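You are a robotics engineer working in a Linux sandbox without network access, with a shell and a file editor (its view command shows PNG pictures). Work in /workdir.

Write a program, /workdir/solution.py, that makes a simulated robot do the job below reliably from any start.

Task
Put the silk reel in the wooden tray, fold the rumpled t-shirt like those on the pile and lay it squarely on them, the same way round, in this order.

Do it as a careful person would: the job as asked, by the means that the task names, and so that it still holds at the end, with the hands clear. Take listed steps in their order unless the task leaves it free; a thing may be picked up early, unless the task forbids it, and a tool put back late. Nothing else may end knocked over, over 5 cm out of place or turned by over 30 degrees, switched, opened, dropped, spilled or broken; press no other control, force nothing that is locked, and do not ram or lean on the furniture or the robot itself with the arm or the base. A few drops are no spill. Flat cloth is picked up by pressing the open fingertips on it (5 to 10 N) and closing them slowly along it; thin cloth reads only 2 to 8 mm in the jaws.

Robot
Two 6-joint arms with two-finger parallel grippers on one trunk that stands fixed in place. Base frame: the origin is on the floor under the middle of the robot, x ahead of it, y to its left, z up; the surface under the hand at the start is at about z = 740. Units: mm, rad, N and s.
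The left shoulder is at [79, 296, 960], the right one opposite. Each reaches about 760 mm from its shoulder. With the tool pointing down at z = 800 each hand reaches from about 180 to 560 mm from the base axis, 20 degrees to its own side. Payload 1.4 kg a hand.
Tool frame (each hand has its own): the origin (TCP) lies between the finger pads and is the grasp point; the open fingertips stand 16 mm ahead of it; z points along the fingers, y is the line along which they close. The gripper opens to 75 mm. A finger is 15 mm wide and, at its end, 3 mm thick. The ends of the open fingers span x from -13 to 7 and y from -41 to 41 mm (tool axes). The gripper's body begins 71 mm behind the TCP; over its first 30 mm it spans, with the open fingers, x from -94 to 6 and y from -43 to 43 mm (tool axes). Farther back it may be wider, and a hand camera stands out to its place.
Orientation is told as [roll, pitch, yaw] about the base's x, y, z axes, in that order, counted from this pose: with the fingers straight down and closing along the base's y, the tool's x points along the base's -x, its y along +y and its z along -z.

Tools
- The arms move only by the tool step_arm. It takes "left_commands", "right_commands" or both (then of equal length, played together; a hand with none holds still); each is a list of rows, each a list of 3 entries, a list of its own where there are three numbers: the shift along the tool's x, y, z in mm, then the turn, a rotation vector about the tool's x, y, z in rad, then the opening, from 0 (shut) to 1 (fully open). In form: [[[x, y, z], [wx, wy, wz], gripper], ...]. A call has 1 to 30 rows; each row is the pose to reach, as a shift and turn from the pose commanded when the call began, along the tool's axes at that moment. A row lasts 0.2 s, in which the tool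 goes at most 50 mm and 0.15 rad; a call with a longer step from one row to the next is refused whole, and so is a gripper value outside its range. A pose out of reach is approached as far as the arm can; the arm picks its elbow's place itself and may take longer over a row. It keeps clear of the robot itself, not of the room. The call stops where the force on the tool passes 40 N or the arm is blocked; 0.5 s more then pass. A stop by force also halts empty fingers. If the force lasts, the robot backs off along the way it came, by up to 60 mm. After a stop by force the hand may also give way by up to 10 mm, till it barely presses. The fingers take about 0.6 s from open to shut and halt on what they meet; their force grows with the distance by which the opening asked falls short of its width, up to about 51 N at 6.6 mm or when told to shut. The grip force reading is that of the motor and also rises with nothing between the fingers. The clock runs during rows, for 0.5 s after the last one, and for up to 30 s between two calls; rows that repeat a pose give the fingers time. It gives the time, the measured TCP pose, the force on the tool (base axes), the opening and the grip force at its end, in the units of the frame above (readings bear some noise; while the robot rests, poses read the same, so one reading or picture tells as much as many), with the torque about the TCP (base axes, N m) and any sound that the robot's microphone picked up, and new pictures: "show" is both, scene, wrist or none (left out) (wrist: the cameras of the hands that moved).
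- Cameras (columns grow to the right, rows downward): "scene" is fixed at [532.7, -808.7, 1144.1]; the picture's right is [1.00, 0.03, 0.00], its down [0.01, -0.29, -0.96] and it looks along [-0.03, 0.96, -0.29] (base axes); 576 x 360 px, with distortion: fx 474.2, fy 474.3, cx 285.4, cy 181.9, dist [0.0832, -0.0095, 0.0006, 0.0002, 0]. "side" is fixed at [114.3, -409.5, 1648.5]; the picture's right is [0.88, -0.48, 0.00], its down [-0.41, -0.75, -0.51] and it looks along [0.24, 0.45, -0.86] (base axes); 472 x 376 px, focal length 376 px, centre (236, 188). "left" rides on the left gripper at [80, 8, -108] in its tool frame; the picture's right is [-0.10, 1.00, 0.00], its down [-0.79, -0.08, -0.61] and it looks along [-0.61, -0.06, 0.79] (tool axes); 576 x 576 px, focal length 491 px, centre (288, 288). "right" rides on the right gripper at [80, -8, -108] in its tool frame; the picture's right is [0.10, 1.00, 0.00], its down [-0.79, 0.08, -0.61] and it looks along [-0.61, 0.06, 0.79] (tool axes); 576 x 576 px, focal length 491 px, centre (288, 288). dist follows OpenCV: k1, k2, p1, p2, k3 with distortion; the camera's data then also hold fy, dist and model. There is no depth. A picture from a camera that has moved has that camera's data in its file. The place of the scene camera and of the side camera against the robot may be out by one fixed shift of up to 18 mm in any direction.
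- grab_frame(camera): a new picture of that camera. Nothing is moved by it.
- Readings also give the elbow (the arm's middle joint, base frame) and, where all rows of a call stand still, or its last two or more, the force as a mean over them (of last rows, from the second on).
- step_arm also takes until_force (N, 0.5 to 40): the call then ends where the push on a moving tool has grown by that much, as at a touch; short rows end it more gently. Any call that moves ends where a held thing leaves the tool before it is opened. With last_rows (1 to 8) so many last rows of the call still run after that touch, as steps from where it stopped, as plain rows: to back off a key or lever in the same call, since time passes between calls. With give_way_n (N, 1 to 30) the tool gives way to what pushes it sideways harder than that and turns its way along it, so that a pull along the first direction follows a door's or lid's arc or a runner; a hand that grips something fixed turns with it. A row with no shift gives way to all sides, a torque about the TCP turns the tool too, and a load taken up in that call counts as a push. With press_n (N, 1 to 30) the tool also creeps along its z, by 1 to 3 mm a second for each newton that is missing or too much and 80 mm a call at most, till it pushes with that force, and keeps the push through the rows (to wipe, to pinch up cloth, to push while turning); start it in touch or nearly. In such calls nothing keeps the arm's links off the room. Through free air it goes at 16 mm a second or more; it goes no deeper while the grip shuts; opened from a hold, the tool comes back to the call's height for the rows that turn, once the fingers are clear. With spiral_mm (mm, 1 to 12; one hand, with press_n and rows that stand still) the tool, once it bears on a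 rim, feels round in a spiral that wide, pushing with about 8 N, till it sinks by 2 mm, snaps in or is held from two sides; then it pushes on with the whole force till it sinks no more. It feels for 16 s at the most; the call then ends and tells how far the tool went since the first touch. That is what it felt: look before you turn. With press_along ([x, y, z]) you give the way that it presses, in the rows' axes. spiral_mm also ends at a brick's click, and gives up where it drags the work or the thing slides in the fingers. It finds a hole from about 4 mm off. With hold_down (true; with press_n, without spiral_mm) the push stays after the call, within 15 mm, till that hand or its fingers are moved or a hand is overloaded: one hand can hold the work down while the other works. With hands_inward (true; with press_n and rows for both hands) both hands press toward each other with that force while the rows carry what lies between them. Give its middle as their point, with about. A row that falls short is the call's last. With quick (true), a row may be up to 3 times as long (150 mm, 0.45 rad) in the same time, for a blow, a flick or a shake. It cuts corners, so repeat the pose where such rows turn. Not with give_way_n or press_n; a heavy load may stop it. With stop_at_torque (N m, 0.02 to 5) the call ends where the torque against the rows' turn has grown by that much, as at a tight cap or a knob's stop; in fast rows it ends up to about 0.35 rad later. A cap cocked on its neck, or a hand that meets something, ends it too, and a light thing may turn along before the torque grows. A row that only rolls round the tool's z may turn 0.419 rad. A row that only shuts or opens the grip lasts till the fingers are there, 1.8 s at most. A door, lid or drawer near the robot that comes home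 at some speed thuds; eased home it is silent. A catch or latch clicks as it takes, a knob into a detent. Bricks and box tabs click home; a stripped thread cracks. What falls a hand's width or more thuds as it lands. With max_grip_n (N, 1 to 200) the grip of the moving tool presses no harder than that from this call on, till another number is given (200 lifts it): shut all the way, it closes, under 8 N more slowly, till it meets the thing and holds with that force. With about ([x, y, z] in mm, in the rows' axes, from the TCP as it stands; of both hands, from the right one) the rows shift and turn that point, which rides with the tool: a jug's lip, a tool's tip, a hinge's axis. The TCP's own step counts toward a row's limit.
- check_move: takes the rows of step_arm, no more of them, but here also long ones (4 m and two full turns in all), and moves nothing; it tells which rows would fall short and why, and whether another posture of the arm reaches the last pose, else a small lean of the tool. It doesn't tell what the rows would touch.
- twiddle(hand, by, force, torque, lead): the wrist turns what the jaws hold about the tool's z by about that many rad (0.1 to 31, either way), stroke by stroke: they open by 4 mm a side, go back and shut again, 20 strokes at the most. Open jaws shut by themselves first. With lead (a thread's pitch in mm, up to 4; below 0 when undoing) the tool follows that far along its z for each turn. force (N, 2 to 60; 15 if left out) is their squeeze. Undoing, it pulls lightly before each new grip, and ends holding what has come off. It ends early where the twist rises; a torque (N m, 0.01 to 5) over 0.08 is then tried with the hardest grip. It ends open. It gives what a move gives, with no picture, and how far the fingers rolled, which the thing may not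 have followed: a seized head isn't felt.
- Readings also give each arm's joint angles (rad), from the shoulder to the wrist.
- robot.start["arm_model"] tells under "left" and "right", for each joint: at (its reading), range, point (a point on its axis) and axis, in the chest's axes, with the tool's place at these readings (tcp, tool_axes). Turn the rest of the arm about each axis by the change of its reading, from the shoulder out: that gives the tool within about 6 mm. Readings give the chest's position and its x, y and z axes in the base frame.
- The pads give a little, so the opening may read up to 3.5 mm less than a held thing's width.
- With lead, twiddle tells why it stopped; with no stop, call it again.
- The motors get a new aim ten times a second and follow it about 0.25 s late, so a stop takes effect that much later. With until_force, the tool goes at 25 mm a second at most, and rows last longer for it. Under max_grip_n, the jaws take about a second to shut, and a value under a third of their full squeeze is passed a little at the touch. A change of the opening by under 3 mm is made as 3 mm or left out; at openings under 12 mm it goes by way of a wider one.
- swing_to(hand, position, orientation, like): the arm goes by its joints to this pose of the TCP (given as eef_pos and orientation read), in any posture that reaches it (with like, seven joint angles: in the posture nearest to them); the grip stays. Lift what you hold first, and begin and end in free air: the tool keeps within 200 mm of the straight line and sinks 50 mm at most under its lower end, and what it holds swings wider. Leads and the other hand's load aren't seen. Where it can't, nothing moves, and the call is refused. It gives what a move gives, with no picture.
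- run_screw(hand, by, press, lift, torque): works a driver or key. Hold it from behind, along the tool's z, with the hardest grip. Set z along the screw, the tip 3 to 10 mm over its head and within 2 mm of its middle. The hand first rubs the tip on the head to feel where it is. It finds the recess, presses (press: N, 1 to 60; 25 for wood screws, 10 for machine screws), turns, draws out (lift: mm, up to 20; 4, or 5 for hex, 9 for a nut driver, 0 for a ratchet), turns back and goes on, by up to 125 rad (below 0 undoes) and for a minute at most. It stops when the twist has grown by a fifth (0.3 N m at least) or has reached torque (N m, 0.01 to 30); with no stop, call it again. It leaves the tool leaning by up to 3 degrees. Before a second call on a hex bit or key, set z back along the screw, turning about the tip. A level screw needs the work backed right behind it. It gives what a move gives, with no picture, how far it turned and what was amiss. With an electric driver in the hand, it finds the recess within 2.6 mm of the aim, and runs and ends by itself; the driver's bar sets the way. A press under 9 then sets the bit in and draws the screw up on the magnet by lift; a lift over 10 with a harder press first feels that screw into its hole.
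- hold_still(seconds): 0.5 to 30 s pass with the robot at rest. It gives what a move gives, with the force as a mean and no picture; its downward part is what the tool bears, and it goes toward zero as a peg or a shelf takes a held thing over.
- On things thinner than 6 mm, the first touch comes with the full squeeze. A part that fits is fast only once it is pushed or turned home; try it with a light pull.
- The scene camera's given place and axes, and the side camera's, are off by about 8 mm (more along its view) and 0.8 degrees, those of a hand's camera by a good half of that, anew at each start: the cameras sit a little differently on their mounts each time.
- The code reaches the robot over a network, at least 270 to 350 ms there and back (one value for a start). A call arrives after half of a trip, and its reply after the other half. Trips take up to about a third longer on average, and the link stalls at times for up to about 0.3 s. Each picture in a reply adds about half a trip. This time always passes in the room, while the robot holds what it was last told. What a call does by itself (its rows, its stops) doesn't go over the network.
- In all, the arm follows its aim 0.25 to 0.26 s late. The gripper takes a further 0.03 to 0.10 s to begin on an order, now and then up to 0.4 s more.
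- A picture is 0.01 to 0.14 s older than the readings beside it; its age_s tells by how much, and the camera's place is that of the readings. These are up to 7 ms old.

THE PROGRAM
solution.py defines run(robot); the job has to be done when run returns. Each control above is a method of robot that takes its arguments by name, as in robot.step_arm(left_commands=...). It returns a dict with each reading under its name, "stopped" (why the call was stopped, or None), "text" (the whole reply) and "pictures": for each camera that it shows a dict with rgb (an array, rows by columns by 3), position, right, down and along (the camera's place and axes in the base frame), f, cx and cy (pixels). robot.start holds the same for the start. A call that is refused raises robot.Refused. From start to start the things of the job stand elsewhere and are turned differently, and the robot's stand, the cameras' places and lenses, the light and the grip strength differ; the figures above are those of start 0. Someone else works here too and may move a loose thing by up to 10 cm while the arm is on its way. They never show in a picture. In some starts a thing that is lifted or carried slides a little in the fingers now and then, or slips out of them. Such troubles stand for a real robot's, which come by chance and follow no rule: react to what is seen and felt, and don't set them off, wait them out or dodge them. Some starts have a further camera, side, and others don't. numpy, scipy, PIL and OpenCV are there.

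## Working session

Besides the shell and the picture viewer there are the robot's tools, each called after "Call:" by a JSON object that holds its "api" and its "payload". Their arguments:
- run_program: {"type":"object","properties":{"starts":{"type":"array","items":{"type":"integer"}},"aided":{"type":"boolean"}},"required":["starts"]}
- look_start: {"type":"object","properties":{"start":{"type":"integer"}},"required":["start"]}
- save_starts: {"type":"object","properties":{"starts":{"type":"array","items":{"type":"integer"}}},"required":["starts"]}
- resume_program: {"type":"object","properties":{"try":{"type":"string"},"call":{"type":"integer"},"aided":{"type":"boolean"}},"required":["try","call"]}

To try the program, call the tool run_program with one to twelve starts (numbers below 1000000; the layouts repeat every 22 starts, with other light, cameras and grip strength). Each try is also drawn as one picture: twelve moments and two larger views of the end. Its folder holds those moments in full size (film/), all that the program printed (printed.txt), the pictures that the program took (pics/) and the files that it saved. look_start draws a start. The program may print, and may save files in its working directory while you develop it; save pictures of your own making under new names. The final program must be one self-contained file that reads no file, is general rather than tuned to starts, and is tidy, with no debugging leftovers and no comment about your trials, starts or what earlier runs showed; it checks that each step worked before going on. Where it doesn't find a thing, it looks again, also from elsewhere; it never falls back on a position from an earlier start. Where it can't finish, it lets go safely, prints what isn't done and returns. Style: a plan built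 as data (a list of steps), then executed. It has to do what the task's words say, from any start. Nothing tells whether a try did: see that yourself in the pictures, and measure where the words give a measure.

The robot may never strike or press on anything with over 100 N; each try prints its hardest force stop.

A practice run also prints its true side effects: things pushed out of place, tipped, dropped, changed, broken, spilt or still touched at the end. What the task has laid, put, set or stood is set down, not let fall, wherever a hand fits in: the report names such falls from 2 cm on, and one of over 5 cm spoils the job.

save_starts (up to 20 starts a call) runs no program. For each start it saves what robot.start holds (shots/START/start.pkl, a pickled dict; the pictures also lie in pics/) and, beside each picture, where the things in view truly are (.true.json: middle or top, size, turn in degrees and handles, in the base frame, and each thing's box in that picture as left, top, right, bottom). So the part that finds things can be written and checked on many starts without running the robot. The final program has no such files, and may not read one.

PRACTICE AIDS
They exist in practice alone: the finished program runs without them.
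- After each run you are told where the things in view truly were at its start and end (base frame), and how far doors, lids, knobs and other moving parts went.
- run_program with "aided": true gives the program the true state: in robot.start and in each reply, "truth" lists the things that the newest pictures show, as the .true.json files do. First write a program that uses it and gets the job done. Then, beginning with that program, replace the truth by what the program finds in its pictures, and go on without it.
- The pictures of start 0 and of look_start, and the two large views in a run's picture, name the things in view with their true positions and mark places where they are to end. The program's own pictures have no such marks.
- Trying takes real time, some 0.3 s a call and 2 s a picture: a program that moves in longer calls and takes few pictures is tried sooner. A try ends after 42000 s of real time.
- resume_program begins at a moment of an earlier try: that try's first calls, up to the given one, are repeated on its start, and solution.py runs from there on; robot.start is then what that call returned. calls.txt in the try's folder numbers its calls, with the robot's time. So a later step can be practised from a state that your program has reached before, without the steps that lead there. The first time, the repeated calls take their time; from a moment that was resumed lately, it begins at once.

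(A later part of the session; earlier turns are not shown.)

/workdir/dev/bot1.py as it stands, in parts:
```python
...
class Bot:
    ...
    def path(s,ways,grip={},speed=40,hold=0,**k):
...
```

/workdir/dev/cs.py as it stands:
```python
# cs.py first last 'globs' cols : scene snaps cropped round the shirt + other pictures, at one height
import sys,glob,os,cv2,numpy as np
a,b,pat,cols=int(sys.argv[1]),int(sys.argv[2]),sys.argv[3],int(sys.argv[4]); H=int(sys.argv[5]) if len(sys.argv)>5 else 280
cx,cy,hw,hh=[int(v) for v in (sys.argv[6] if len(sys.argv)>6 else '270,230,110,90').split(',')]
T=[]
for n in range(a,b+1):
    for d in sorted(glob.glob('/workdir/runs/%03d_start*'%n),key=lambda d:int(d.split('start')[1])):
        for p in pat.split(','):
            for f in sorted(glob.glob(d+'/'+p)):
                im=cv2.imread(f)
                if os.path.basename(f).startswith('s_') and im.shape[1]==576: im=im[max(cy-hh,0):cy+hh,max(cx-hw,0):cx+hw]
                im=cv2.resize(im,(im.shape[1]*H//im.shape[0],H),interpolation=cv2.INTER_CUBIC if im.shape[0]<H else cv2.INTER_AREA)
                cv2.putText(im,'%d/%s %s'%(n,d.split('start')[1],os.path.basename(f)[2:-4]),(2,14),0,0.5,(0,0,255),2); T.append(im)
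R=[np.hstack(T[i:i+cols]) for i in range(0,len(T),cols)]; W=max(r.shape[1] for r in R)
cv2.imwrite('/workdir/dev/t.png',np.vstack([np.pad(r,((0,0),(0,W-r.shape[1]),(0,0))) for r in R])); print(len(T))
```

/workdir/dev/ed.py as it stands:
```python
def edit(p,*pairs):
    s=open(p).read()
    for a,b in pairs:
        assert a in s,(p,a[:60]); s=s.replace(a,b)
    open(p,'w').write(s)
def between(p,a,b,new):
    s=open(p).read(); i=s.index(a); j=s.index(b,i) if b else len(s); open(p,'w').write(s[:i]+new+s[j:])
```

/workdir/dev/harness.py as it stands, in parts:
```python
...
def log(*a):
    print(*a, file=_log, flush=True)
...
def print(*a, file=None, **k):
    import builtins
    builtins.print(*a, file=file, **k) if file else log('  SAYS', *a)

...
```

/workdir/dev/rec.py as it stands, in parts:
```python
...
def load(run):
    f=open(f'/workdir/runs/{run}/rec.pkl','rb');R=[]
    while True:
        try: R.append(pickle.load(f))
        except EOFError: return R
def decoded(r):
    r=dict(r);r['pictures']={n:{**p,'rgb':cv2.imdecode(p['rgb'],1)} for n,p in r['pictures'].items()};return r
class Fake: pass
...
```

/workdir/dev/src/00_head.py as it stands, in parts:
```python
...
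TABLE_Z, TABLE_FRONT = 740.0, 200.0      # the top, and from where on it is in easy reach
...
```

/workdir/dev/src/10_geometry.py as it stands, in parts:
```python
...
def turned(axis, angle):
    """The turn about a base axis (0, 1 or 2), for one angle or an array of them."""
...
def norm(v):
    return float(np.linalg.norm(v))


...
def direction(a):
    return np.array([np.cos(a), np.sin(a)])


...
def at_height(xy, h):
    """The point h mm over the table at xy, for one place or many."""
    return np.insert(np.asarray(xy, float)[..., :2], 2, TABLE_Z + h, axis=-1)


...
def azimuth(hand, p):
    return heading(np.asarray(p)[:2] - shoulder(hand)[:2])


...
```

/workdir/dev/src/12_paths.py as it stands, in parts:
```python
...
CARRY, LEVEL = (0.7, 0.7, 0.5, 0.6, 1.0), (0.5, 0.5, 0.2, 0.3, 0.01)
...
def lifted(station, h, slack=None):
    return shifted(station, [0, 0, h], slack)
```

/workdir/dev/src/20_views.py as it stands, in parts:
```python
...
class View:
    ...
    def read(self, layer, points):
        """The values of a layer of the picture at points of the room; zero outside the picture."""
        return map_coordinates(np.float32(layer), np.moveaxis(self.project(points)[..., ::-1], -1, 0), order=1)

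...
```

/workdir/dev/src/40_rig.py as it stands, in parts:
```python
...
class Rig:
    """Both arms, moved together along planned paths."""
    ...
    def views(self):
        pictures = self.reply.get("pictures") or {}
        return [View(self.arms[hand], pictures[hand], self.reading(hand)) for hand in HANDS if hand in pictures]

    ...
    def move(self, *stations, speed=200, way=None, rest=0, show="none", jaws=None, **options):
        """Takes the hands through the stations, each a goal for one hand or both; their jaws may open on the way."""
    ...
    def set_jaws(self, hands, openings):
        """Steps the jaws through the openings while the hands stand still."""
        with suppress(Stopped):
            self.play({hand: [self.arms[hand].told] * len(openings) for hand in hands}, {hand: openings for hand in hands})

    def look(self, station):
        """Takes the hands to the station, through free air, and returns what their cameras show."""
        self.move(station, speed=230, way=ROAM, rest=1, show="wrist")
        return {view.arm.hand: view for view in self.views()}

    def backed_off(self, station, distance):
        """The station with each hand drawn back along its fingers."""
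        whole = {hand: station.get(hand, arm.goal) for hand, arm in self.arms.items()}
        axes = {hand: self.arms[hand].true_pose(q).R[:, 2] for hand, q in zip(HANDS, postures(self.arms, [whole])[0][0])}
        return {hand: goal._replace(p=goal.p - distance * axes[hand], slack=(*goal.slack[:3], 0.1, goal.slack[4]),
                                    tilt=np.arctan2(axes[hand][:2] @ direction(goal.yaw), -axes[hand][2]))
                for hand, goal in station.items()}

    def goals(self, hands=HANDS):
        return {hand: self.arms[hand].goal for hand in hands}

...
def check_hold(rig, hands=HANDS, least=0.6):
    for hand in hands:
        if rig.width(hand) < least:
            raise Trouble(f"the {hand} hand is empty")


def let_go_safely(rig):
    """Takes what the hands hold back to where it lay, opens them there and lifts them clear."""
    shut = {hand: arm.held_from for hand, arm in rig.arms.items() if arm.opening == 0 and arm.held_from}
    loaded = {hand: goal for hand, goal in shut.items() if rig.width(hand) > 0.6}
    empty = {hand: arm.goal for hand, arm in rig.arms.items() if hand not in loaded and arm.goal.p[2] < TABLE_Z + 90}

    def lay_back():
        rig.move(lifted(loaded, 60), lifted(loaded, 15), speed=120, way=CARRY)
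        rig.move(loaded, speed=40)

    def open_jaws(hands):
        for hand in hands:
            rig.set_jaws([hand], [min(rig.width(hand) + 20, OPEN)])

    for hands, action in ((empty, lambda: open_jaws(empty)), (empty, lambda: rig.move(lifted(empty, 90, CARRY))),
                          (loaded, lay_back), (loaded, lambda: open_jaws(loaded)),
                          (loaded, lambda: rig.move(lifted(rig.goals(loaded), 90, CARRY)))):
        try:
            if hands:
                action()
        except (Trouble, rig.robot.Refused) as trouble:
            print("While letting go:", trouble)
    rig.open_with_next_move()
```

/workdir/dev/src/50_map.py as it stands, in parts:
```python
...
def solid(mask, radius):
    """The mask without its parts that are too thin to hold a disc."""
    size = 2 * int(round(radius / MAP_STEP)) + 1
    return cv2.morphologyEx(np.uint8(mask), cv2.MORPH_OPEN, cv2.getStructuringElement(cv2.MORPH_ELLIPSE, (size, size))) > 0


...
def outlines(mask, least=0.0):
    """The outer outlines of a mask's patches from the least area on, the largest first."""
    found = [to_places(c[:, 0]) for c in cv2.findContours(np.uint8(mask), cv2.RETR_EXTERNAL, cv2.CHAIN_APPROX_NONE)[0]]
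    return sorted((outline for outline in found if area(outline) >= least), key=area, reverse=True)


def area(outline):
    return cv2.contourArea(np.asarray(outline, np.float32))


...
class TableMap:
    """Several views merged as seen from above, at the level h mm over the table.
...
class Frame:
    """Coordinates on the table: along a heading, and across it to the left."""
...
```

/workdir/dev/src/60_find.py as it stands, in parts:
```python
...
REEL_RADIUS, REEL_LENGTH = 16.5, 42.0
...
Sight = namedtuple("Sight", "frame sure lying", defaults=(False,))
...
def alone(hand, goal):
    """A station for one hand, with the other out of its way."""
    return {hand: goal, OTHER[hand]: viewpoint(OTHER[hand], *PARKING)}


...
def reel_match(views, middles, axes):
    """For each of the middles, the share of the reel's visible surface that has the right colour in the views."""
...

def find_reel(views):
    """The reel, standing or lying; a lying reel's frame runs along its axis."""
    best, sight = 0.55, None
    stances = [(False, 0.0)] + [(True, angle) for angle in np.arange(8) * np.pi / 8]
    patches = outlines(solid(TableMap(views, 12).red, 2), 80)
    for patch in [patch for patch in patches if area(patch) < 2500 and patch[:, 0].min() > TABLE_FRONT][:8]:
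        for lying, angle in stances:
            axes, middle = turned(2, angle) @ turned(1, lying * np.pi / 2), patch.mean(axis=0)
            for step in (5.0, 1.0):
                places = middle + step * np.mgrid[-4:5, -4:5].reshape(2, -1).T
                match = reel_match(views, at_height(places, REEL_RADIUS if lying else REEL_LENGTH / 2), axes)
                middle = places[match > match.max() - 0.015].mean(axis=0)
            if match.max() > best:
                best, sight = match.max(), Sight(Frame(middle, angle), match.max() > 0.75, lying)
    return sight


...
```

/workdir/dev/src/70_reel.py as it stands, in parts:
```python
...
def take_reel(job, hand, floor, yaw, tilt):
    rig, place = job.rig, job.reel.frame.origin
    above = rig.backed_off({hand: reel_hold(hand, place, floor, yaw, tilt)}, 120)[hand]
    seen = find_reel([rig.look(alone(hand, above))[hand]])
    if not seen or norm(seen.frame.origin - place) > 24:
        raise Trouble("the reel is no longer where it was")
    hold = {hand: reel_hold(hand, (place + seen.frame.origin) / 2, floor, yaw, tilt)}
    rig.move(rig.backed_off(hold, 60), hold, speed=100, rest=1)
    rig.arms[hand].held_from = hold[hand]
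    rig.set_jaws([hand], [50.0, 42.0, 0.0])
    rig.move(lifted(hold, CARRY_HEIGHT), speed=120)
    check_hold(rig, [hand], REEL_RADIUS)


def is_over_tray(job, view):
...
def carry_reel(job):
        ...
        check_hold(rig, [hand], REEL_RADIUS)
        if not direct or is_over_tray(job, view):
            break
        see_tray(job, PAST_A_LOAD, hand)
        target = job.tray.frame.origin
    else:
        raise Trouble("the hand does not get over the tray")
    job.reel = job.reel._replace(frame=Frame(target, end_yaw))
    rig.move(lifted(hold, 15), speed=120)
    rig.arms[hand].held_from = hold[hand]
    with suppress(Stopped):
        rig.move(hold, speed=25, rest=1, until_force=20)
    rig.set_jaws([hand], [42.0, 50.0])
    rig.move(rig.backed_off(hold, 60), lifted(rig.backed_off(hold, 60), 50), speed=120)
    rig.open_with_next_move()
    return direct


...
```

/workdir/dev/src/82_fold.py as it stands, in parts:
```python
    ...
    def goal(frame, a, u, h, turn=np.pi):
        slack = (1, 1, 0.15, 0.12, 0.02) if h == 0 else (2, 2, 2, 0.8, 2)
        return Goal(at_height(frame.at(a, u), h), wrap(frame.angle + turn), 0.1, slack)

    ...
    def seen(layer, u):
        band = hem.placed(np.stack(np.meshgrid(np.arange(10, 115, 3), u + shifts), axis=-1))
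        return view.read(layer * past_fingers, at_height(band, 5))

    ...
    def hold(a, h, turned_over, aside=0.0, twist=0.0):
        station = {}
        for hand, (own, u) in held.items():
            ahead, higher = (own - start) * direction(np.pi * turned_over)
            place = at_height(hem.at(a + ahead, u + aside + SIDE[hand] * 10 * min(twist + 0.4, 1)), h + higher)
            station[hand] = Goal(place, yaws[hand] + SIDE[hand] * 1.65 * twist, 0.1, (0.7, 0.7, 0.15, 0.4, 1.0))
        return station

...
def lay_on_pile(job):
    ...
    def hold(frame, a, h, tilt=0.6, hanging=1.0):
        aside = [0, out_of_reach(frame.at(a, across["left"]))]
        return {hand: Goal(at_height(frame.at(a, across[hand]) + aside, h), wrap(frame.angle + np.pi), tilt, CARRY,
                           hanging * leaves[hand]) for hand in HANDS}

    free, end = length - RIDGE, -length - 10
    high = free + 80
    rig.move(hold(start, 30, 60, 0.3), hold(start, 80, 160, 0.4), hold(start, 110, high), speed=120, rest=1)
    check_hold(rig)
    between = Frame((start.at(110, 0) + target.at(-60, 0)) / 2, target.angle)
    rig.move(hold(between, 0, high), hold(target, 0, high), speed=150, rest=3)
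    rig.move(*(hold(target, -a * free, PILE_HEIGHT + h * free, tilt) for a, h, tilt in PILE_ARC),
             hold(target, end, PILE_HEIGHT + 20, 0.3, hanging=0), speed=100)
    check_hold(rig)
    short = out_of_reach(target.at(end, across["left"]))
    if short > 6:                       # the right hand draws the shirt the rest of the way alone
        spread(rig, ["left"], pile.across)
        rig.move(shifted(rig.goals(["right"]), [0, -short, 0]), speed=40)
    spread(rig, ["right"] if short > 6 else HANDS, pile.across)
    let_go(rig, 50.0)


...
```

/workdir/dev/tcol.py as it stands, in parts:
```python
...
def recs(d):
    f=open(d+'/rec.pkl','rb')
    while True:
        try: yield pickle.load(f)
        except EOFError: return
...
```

View /workdir/dev/t.png

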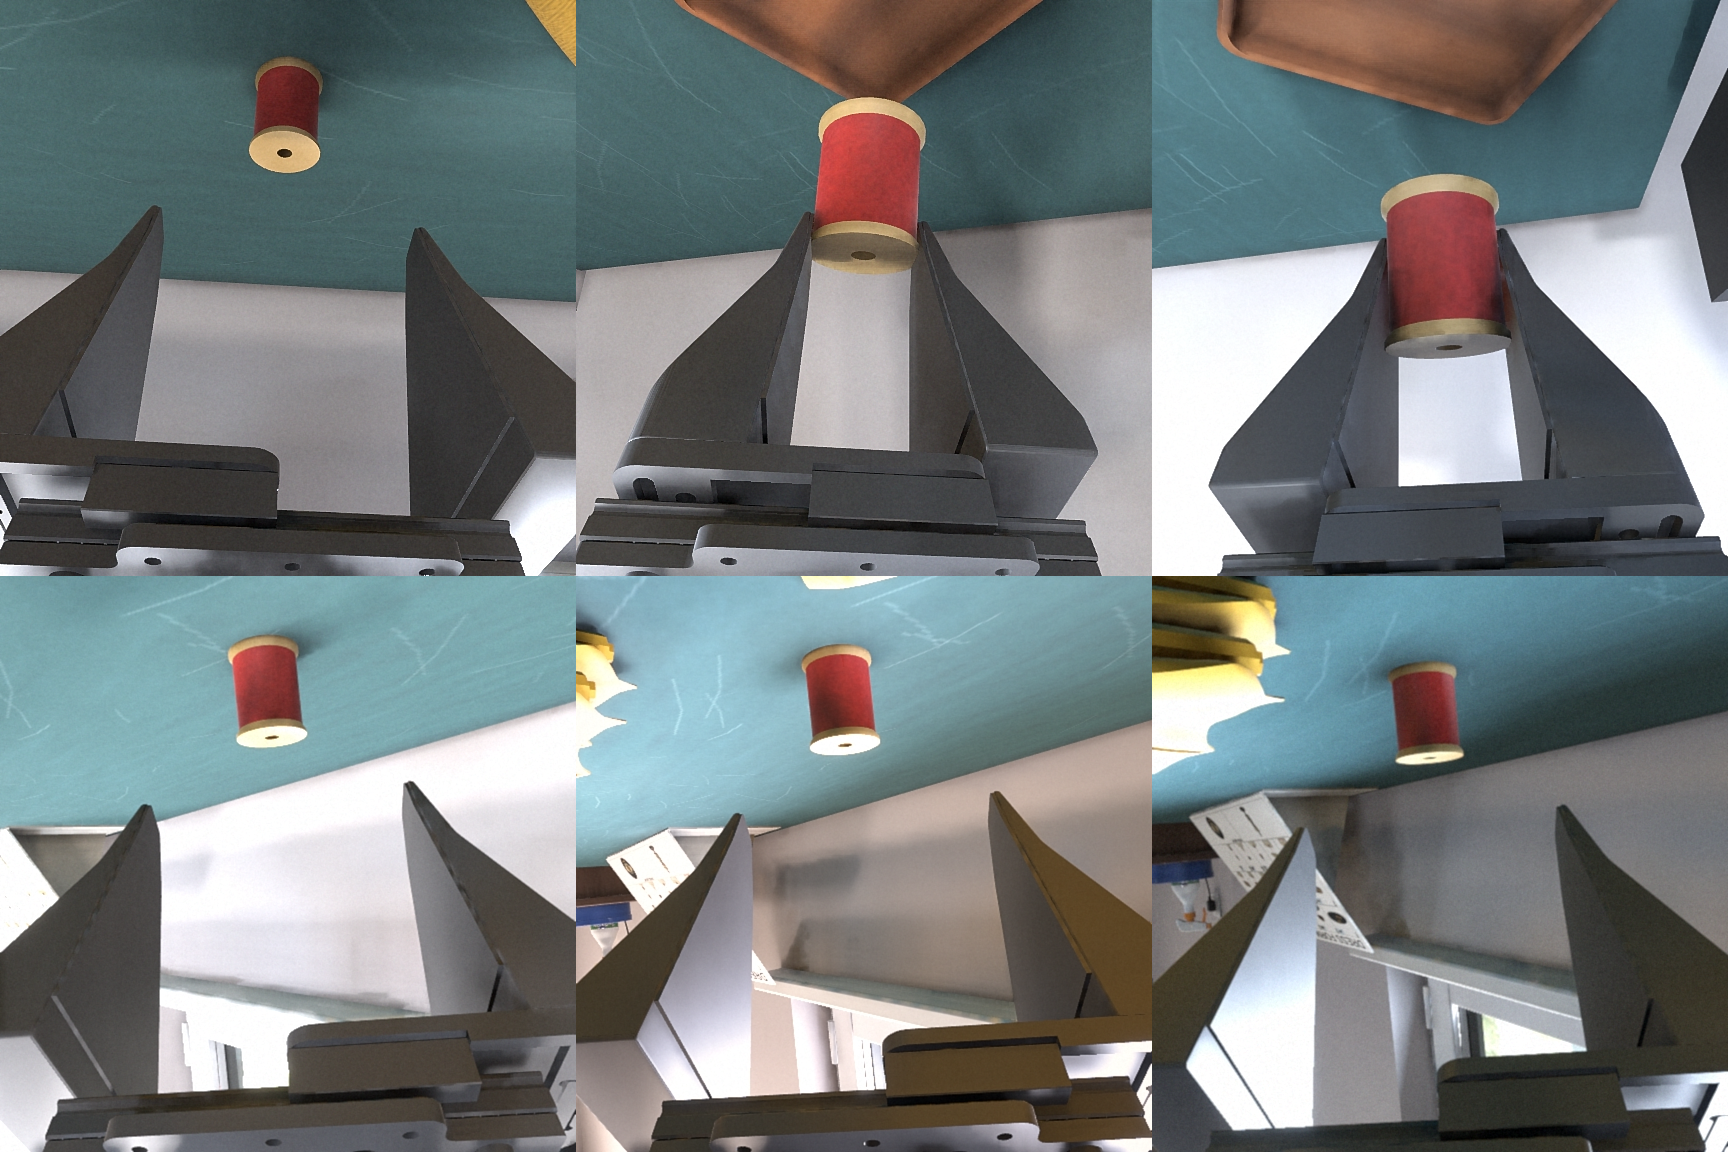

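```bash
cd /workdir/dev; python3 - <<'E'
from ed import edit
edit('src/60_find.py',
('''def find_reel(views):
    """The reel, standing or lying; a lying reel's frame runs along its axis."""
    best, sight = 0.55, None
    stances = [(False, 0.0)] + [(True, angle) for angle in np.arange(8) * np.pi / 8]
    patches = outlines(solid(TableMap(views, 12).red, 2), 80)
    for patch in [patch for patch in patches if area(patch) < 2500 and patch[:, 0].min() > TABLE_FRONT][:8]:
        for lying, angle in stances:
            axes, middle = turned(2, angle) @ turned(1, lying * np.pi / 2), patch.mean(axis=0)
            for step in (5.0, 1.0):
                places = middle + step * np.mgrid[-4:5, -4:5].reshape(2, -1).T
                match = reel_match(views, at_height(places, REEL_RADIUS if lying else REEL_LENGTH / 2), axes)
                middle = places[match > match.max() - 0.015].mean(axis=0)
            if match.max() > best:
                best, sight = match.max(), Sight(Frame(middle, angle), match.max() > 0.75, lying)
    return sight
''','''def reel_near(views, guesses):
    """The reel, standing or lying within 25 mm of one of the guessed places; a lying reel's frame runs along its axis."""
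    best, sight = 0.55, None
    stances = [(False, 0.0)] + [(True, angle) for angle in np.arange(8) * np.pi / 8]
    for middle, (lying, angle) in product(guesses, stances):
        axes = turned(2, angle) @ turned(1, lying * np.pi / 2)
        for step in (5.0, 1.0):
            places = middle + step * np.mgrid[-4:5, -4:5].reshape(2, -1).T
            match = reel_match(views, at_height(places, REEL_RADIUS if lying else REEL_LENGTH / 2), axes)
            middle = places[match > match.max() - 0.015].mean(axis=0)
        if match.max() > best:
            best, sight = match.max(), Sight(Frame(middle, angle), match.max() > 0.75, lying)
    return sight


def find_reel(views):
    patches = outlines(solid(TableMap(views, 12).red, 2), 80)
    return reel_near(views, [patch.mean(axis=0) for patch in patches if area(patch) < 2500 and patch[:, 0].min() > TABLE_FRONT][:8])
'''))
edit('src/70_reel.py',
 ('''    seen = find_reel([rig.look(alone(hand, above))[hand]])
    if not seen or norm(seen.frame.origin - place) > 24:''','''    seen = reel_near([rig.look(alone(hand, above))[hand]], [place])
    if not seen or not seen.sure or norm(seen.frame.origin - place) > 24:'''),
 ('''    rig.move(lifted(hold, 15), speed=120)
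    rig.arms[hand].held_from = hold[hand]
    with suppress(Stopped):
        rig.move(hold, speed=25, rest=1, until_force=20)
    rig.set_jaws([hand], [42.0, 50.0])
    rig.move(rig.backed_off(hold, 60), lifted(rig.backed_off(hold, 60), 50), speed=120)
''','''    rig.arms[hand].held_from = hold[hand]
    set_down(rig, hold)
    rig.set_jaws([hand], [42.0, 50.0])
    clear = rig.backed_off(rig.goals([hand]), 60)
    rig.move(clear, lifted(clear, 50), speed=120)
'''))
edit('src/40_rig.py',
 ('''def let_go_safely(rig):''','''def set_down(rig, station):
    """Lowers what the hands hold until it is felt to rest: it may have slid in the fingers, and a first touch may be friction."""
    rig.move(lifted(station, 40), speed=120)
    for _ in range(2):
        with suppress(Stopped):
            return rig.move(station, speed=18, rest=1, until_force=12)


def let_go_safely(rig):'''),
 ('''        rig.move(lifted(loaded, 60), lifted(loaded, 15), speed=120, way=CARRY)
        rig.move(loaded, speed=40)
''','''        here = rig.goals(loaded)
        if any(norm((here[hand].p - loaded[hand].p)[:2]) > 20 for hand in loaded):
            rise = max(TABLE_Z + 110 - min(goal.p[2] for goal in here.values()), 0)
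            rig.move(lifted(here, rise, CARRY), lifted(loaded, 100), speed=120, way=CARRY)
        set_down(rig, loaded)
'''))
edit('src/82_fold.py',('''hanging=0), speed=100)
    check_hold(rig)
''','''hanging=0), speed=100)
'''))
E
cat > st2.py <<'E'
exec(open('rec.py').read())
import re
for d in sorted(glob.glob('/workdir/runs/08[3-6]_start*')):
    run=os.path.basename(d);L=open(d+'/log.txt').read().split('\n')
    f=open(d+'/rec.pkl','rb');recs=[]
    try:
        while len(recs)<62: recs.append(pickle.load(f))
    except EOFError: pass
    fk=Fake();fk.start=decoded(recs[0][2]);rig=Rig(fk)
    for h,(e,c) in pickle.load(open(d+'/cal.pkl','rb')).items(): rig.arms[h].errors,rig.arms[h].clear=e,c
    out=[]
    for i,l in enumerate(L):
        if l.startswith('  carry'):
            hand=l.split()[1];place=np.array(eval(re.search(r'\[.*?\]',L[i-1]).group()),float)
            c=next(int(x.split()[0].strip('#')) for x in L[i+1:] if 'step_arm' in x)
            if c>=len(recs) or not recs[c][2]['pictures']: continue
            rig.reply=decoded(recs[c][2]);v=[v for v in rig.views() if v.arm.hand==hand]
            s=reel_near(v,[place]);m=s and reel_match(v,at_height([s.frame.origin],21),np.eye(3))[0]
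            far=reel_near(v,[place+35*direction(azimuth(hand,place))]);far2=reel_near(v,[place-35*direction(azimuth(hand,place))])
            out.append('%s t%s %s m%.2f %s | %s %s'%(hand[0],l.split(',')[-1][:-1],s and (s.frame.origin-place).round(),m or 0,s and 'L'*s.lying,*[x and (int(x.sure),int(norm(x.frame.origin-place)),'L'*x.lying) for x in (far,far2)]))
    print(run[:3],run[9:],*out,sep='  ')
E
python3 st2.py 2>&1 | cut -c1-190
```

```text
083  0  r t43 [-2.  1.] m0.95  | (0, 60, 'L') (1, 9, '')  l t34 [-5.  3.] m0.95  | (0, 53, 'L') (1, 6, '')
083  1  l t43 [ -5. -11.] m0.94  | (1, 19, 'L') (1, 13, '')
083  11  l t43 [-3.  3.] m0.95  | (0, 59, 'L') (1, 9, '')
083  13  r t34 [-3.  1.] m0.95  | (1, 49, 'L') (1, 11, '')
083  15  r t26 [-1.  0.] m0.96  | (0, 45, 'L') (0, 11, '')
083  17  r t17 [0. 2.] m0.95  | (0, 41, 'L') (0, 11, '')  l t43 [-1.  7.] m0.90  | (1, 64, 'L') (1, 6, '')
083  19  r t26 [-1.  1.] m0.96  | (0, 46, 'L') (0, 10, '')  l t43 [-1. -1.] m0.95  | (1, 5, '') (1, 4, '')
083  2  r t26 [-2.  2.] m0.96  | (0, 42, 'L') (1, 11, '')  l t43 [1. 8.] m0.95  | (1, 8, '') (1, 12, '')
083  20  r t26 [-1.  1.] m0.96  | (0, 43, 'L') (0, 10, '')
083  3  l t43 [-7. 10.] m0.93  | (1, 11, 'L') (1, 11, '')
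083  5  r t26 [-2.  1.] m0.96  | (0, 45, 'L') (1, 10, '')  r t34 [-2.  1.] m0.95  | (1, 52, 'L') (1, 10, '')
083  9  r t34 [-3.  2.] m0.95  | (1, 48, 'L') (1, 10, '')
084  163  r t34 [0. 1.] m0.95  | (0, 51, 'L') (0, 10, '')
084  170  r t26 [-0.  2.] m0.95  | (0, 46, 'L') (0, 11, '')  l t17 [-1.  2.] m0.96  | (0, 27, '') (0, 10, '')
084  22  r t43 [-4.  0.] m0.95  | (0, 57, 'L') (1, 10, '')  l t34 [-0.  3.] m0.95  | (1, 53, 'L') (1, 8, '')
084  23  l t43 [-5. -2.] m0.94  | (1, 9, 'L') (1, 5, '')
084  24  r t17 [-1.  1.] m0.96  | (0, 40, 'L') (0, 11, '')  l t34 [6. 9.] m0.94  | (0, 7, '') (0, 12, '')
084  25  r t17 [0. 2.] m0.96  | (0, 10, '') (1, 58, '')  l t34 [-1.  3.] m0.95  | (1, 54, 'L') (1, 5, '')
084  30  r t26 [-1.  1.] m0.96  | (0, 46, 'L') (0, 10, '')  l t34 [-2.  3.] m0.95  | (0, 56, 'L') (1, 8, '')
084  33  l t43 [-4.  5.] m0.95  | (0, 54, 'L') (1, 9, '')
084  35  r t34 [-2.  2.] m0.95  | (1, 49, 'L') (1, 11, '')
084  39  r t17 [0. 2.] m0.95  | (0, 40, 'L') (0, 11, '')  l t43 [ 1. 11.] m0.93  | (1, 67, 'L') (1, 10, '')
084  41  r t26 [-2.  1.] m0.96  | (0, 43, 'L') (0, 10, '')  l t43 [-2.  3.] m0.95  | (1, 3, '') (1, 5, '')
084  43  r t17 [1. 3.] m0.95  | (0, 10, '') (0, 11, '')  l t17 [2. 0.] m0.92  | (0, 50, '') (0, 6, '')
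085  185  r t34 [-2.  1.] m0.96  | (0, 49, 'L') (0, 10, '')
085  44  r t43 [-3. -0.] m0.95  | (0, 12, 'L') (1, 10, '')  l t34 [-3.  2.] m0.95  | (1, 52, 'L') (1, 6, '')
085  45  l t43 [-4. -9.] m0.94  | (1, 15, 'L') (1, 10, 'L')
085  46  r t26 [-2.  1.] m0.96  | (0, 43, 'L') (1, 11, '')  l t34 [-1.  3.] m0.95  | (0, 53, 'L') (1, 6, '')
085  47  r t17 [1. 1.] m0.96  | (0, 10, '') (1, 59, '')  l t34 [-1. -0.] m0.95  | (1, 4, '') (1, 5, '')
085  55  l t43 [-2.  4.] m0.95  | (1, 7, 'L') (1, 10, '')
085  57  r t34 [-4.  1.] m0.95  | (1, 49, 'L') (1, 11, '')
085  61  r t17 [0. 1.] m0.95  | (0, 40, 'L') (0, 11, '')  l t43 [1. 7.] m0.94  | (1, 68, 'L') (1, 7, '')
085  65  r t17 [0. 2.] m0.96  | (0, 39, 'L') (0, 11, '')  l t17 [3. 1.] m0.95  | (1, 6, '') (0, 6, '')
085  66  r t43 [-6. -2.] m0.95  | (0, 54, 'L') (1, 11, '')  l t34 [1. 3.] m0.95  | (1, 7, '') (1, 9, '')
085  68  r t26 [-2.  2.] m0.96  | (0, 44, 'L') (0, 11, '')  l t34 [0. 2.] m0.95  | (1, 6, '') (1, 6, '')
085  84  r t26 [-1.  2.] m0.96  | (0, 43, 'L') (0, 10, '')  l t17 [-0.  2.] m0.96  | (1, 9, '') (0, 10, '')
086  109  r t17 [0. 2.] m0.93  | (0, 40, 'L') (0, 10, '')  l t17 [-5. -1.] m0.52  | (0, 54, '') (0, 6, '')
086  40  r t26 [-1.  0.] m0.96  | (0, 46, 'L') (1, 10, '')  l t17 [0. 1.] m0.96  | (0, 45, '') (0, 10, '')
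086  51  l t43 [-5.  7.] m0.92  | (1, 9, 'L') (1, 12, '')  l t43 [-4.  6.] m0.92  | (1, 13, 'L') (1, 8, '')  l t43 [-5.  6.] m0.92  | (1, 7, 'L') (1, 11, '')
086  54  l t34 [-1. -1.] m0.95  | (1, 4, '') (1, 3, '')
086  56  l t43 [-6.  4.] m0.94  | (1, 6, 'L') (1, 7, '')  l t43 [-8.  5.] m0.93  | (1, 8, 'L') (1, 8, '')  l t43 [ 0. -1.] m0.94  | (1, 3, '') (1, 1, '')
086  58  l t43 [-5. -4.] m0.94  | (1, 9, 'L') (1, 7, 'L')  l t43 [-6. -2.] m0.94  | (1, 9, 'L') (1, 8, '')  l t43 [-5. -3.] m0.94  | (1, 6, '') (1, 7, 'L')
086  79  r t34 [-3.  1.] m0.95  | (1, 50, 'L') (1, 10, '')
086  83  r t17 [-0.  1.] m0.96  | (0, 42, 'L') (0, 10, '')  l t43 [2. 9.] m0.91  | (1, 68, 'L') (1, 9, '')
086  87  r t17 [0. 2.] m0.96  | (0, 40, 'L') (0, 11, '')  l t17 [ 2. -0.] m0.96  | (1, 6, '') (0, 6, '')
086  88  r t43 [-1.  0.] m0.95  | (0, 11, 'L') (0, 11, '')  l t34 [0. 2.] m0.95  | (1, 7, '') (1, 9, '')
```

```bash
cd /workdir/runs; for s in 87 109 40 88 83 54; do echo == $s L$((s%22)); grep -v '^#' 086_start$s/log.txt | sed -n '/^A t/,$p' | grep -v '^. t\|down\|fit\|place\|drift' | sed 's/seen.*sides/sides/' | cut -c1-170 | awk '/pinch|hold/{if(!d)next} /pile \[3/{d=1} {print}'; done; cd ../dev; python3 cs.py 86 86 'o_*_b.jpg,o_999_end.jpg' 6 400
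```

```text
== 87 L21
  sides [253,338,344,413] top 27 TRUE [[-238,-155],[-232,42],[101,-66],[97,-241],[191,-6]]
  sides [166,410,171,413] top 27 TRUE [[-222,-46],[-235,2],[102,-81],[105,25],[188,-18]]
  sides [192,183,171,193] top 45 TRUE [[-78,-33],[-90,9],[-2,-52],[12,-15],[-100,-24]]
   pile [378,-475] 0  true [388,-467,771]
  pinch l+8 r-6 l off[22,-15,2] ang[52,-17,-6] w8.1 r off[-10,12,4] ang[40,18,3] w7.8
  hold l off[6,-8,0] ang[47,21,-21] w7.8 r off[-12,10,1] ang[40,26,22] w6.8
161 step_arm real 92 t 313.7 w 7.4 6.2  {'the right upper arm leant on something, up to 6 N': ''}
163 step_arm real 91 t 317.3 w 7.1 6.2  {'the right upper arm leant on something, up to 4 N': ''}
  hold l off[-13,-7,1] ang[-6,64,-62] w7.1 r off[-4,11,-2] ang[-4,24,3] w6.2
  spread ['left'] l off[-13,-7,1] ang[-6,64,-62] w7.1 r off[-4,11,-2] ang[-4,24,3] w6.2
  spread ['right'] l off[1,1,-3] ang[-3,53,-48] w50.2 r off[-3,7,-3] ang[-7,24,-1] w6.2
  overhang [16,15]
  end sides [199,169,171,185] top 84 TRUE [[48,72],[65,-27],[-4,36],[-15,16],[76,7]] box [[57,107],[-112,95],[-114,-76],[70,-92]] pile [0,0]
== 109 L21
  sides [253,348,346,416] top 21 TRUE [[-235,-154],[-229,47],[104,-67],[107,-245],[197,-1]]
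102 CHECK left hand would fall short: row 11, 12 (row 11: the arm would meet the other arm; short by 12.0 mm and 0.087 rad; another posture of the arm reaches the last po
right hand would fall short: row 12 
  sides [166,400,178,416] top 24 TRUE [[-216,-41],[-232,-6],[105,-85],[117,21],[193,-13]]
  sides [179,197,185,206] top 34 TRUE [[-79,-23],[-92,16],[-22,-65],[-47,21],[-115,-14]]
   pile [378,-476] -0  true [388,-467,771]
  pinch l+4 r+0 l off[19,-12,3] ang[51,-17,-6] w7.3 r off[-6,15,5] ang[31,19,3] w7.3
  hold l off[6,-10,1] ang[46,24,-17] w7.0 r off[-11,9,1] ang[38,29,27] w7.0
163 step_arm real 130 t 303.1 w 6.3 6.6  {'the right upper arm leant on something, up to 7 N': ''}
165 step_arm real 75 t 306.7 w 6.3 6.6  {'the right upper arm leant on something, up to 4 N': ''}
  hold l off[-16,-6,-1] ang[-7,64,-62] w6.3 r off[-5,13,-3] ang[-5,23,4] w6.6
  spread ['left'] l off[-16,-6,-1] ang[-7,64,-62] w6.3 r off[-5,13,-3] ang[-5,23,4] w6.6
  spread ['right'] l off[-3,2,-10] ang[-4,53,-47] w50.4 r off[-2,7,-2] ang[-8,23,-1] w6.6
  overhang [12,6]
  end sides [187,183,184,191] top 89 TRUE [[62,17],[60,-35],[3,39],[31,-21],[75,4]] box [[69,96],[-114,87],[-111,-97],[80,-91]] pile [0,0]
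== 40 L18
  sides [252,336,341,423] top 24 TRUE [[-231,-148],[-233,44],[109,-54],[104,-224],[194,15]]
   JUMP 1.61 [8, 0, 5] 9
  sides [176,403,177,424] top 24 TRUE [[-229,-47],[-236,11],[105,-73],[98,34],[190,-2]]
135 step_arm real 48 t 260.2 w 24.1 24.1  {'right hand out of reach, approached as far as the arm can': "row 1 (row 1: the arm can't take that pose from this posture; sho
  sides [170,195,187,220] top 36 TRUE [[-84,2],[-87,67],[-39,-51],[-43,-18],[-125,-14]]
   pile [378,-416] 3  true [388,-417,771]
   JUMP 1.35 [1, 0, 4] 3
160 step_arm real 350 t 309.4 w 12.5 12.7 stopped in row 8 (left hand): the held thing left the tool; the commanded pose is now the measured one {'stopped in row 8 (left 
   JUMP 1.16 [1, 1, 5] 2
  pinch l-2 r-0 l off[16,-11,1] ang[51,12,-6] w8.6 r off[-11,8,1] ang[71,36,2] w8.0
  hold l off[6,-2,0] ang[59,23,-24] w8.2 r off[-11,8,-4] ang[66,46,12] w7.8
  hold l off[-10,-5,-1] ang[-5,57,-51] w7.8 r off[-2,11,-4] ang[-2,24,1] w7.8
  spread ('left', 'right') l off[-10,-5,-1] ang[-5,57,-51] w7.8 r off[-2,11,-4] ang[-2,24,1] w7.8
  overhang [6,19]
  end sides [177,179,186,217] top 79 TRUE [[69,10],[53,-53],[25,66],[29,35],[95,26]] box [[84,111],[-95,105],[-114,-80],[102,-65]] pile [1,1]
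== 88 L0
  sides [256,346,348,417] top 24 TRUE [[-226,-153],[-210,44],[116,-54],[117,-235],[201,15]]
  sides [174,402,182,421] top 24 TRUE [[-225,-32],[-217,15],[106,-67],[113,32],[192,-2]]
  sides [184,190,193,196] top 36 TRUE [[-85,-7],[-78,36],[-31,-44],[-35,27],[-113,8]]
   pile [337,-267] 1  true [338,-267,771]
  pinch l-2 r-0 l off[22,-7,2] ang[64,-17,-5] w8.5 r off[-10,14,4] ang[52,29,3] w7.4
  hold l off[2,-3,-4] ang[35,67,-16] w7.8 r off[-12,7,-1] ang[59,38,12] w6.9
  hold l off[-8,-5,4] ang[-4,28,-19] w7.6 r off[-2,7,-3] ang[-7,22,9] w6.9
  spread ('left', 'right') l off[-8,-5,4] ang[-4,28,-19] w7.6 r off[-2,7,-3] ang[-7,22,9] w6.9
  overhang [8,11]
  end sides [185,185,195,196] top 82 TRUE [[73,2],[49,-40],[18,35],[26,-27],[93,-7]] box [[90,86],[-95,97],[-113,-97],[83,-99]] pile [0,0]
== 83 L17
  sides [253,313,347,418] top 22 TRUE [[-233,-151],[-234,41],[106,-60],[71,-220],[191,3]]
  sides [167,424,145,411] top 38 TRUE [[-233,-52],[-228,-3],[104,-90],[94,31],[190,-34]]
  sides [179,204,164,193] top 37 TRUE [[-90,-19],[-89,28],[-17,-67],[-3,-18],[-103,-22]]
   pile [386,-371] 2  true [388,-367,771]
154 step_arm real 128 t 276.1 w 19.8 20.2 stopped in row 7 (left hand): the held thing left the tool; the commanded pose is now the measured one {'stopped in row 7 (left 
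  pinch l-6 r-0 l off[17,-6,2] ang[70,-20,-4] w10.2 r off[-8,11,1] ang[40,28,2] w8.3
  hold l off[4,-2,-8] ang[30,74,-30] w9.6 r off[-18,8,-2] ang[49,38,17] w7.7
  hold l off[-11,-5,2] ang[-4,52,-44] w9.3 r off[-3,11,-2] ang[-3,24,2] w7.4
  spread ('left', 'right') l off[-11,-5,2] ang[-4,52,-44] w9.3 r off[-3,11,-2] ang[-3,24,2] w7.4
  overhang [7,8]
  end sides [160,181,164,198] top 90 TRUE [[71,18],[71,-31],[0,40],[-14,-5],[82,21]] box [[75,84],[-105,64],[-106,-100],[90,-75]] pile [0,0]
== 54 L10
  sides [245,340,314,422] top 28 TRUE [[-232,-124],[-194,42],[107,-49],[88,-208],[194,11]]
  sides [180,433,132,420] top 39 TRUE [[-220,-48],[-196,13],[106,-64],[106,21],[192,-1]]
  sides [210,183,187,186] top 44 TRUE [[-86,-34],[-61,40],[-29,-33],[-1,1],[-112,1]]
   pile [332,-262] 1  true [338,-267,771]
138 step_arm real 243 t 271.4 w 14.6 12.8 stopped in row 8 (right hand): the held thing left the tool; the commanded pose is now the measured one {'stopped in row 8 (righ
  pinch l-4 r+0 l off[14,-10,-1] ang[54,-17,-4] w8.8 r off[-12,14,-2] ang[44,23,3] w7.8
  hold l off[3,-6,1] ang[47,13,-19] w8.7 r off[-7,7,-1] ang[45,26,12] w7.7
  hold l off[-6,-12,5] ang[-3,28,-19] w8.2 r off[0,9,-1] ang[-6,22,8] w7.5
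  spread ('left', 'right') l off[-6,-12,5] ang[-3,28,-19] w8.2 r off[0,9,-1] ang[-6,22,8] w7.5
  overhang [5,17]
  end sides [182,184,188,203] top 80 TRUE [[79,52],[35,-40],[17,40],[-7,15],[95,11]] box [[82,100],[-102,91],[-110,-97],[92,-82]] pile [0,0]
14
```

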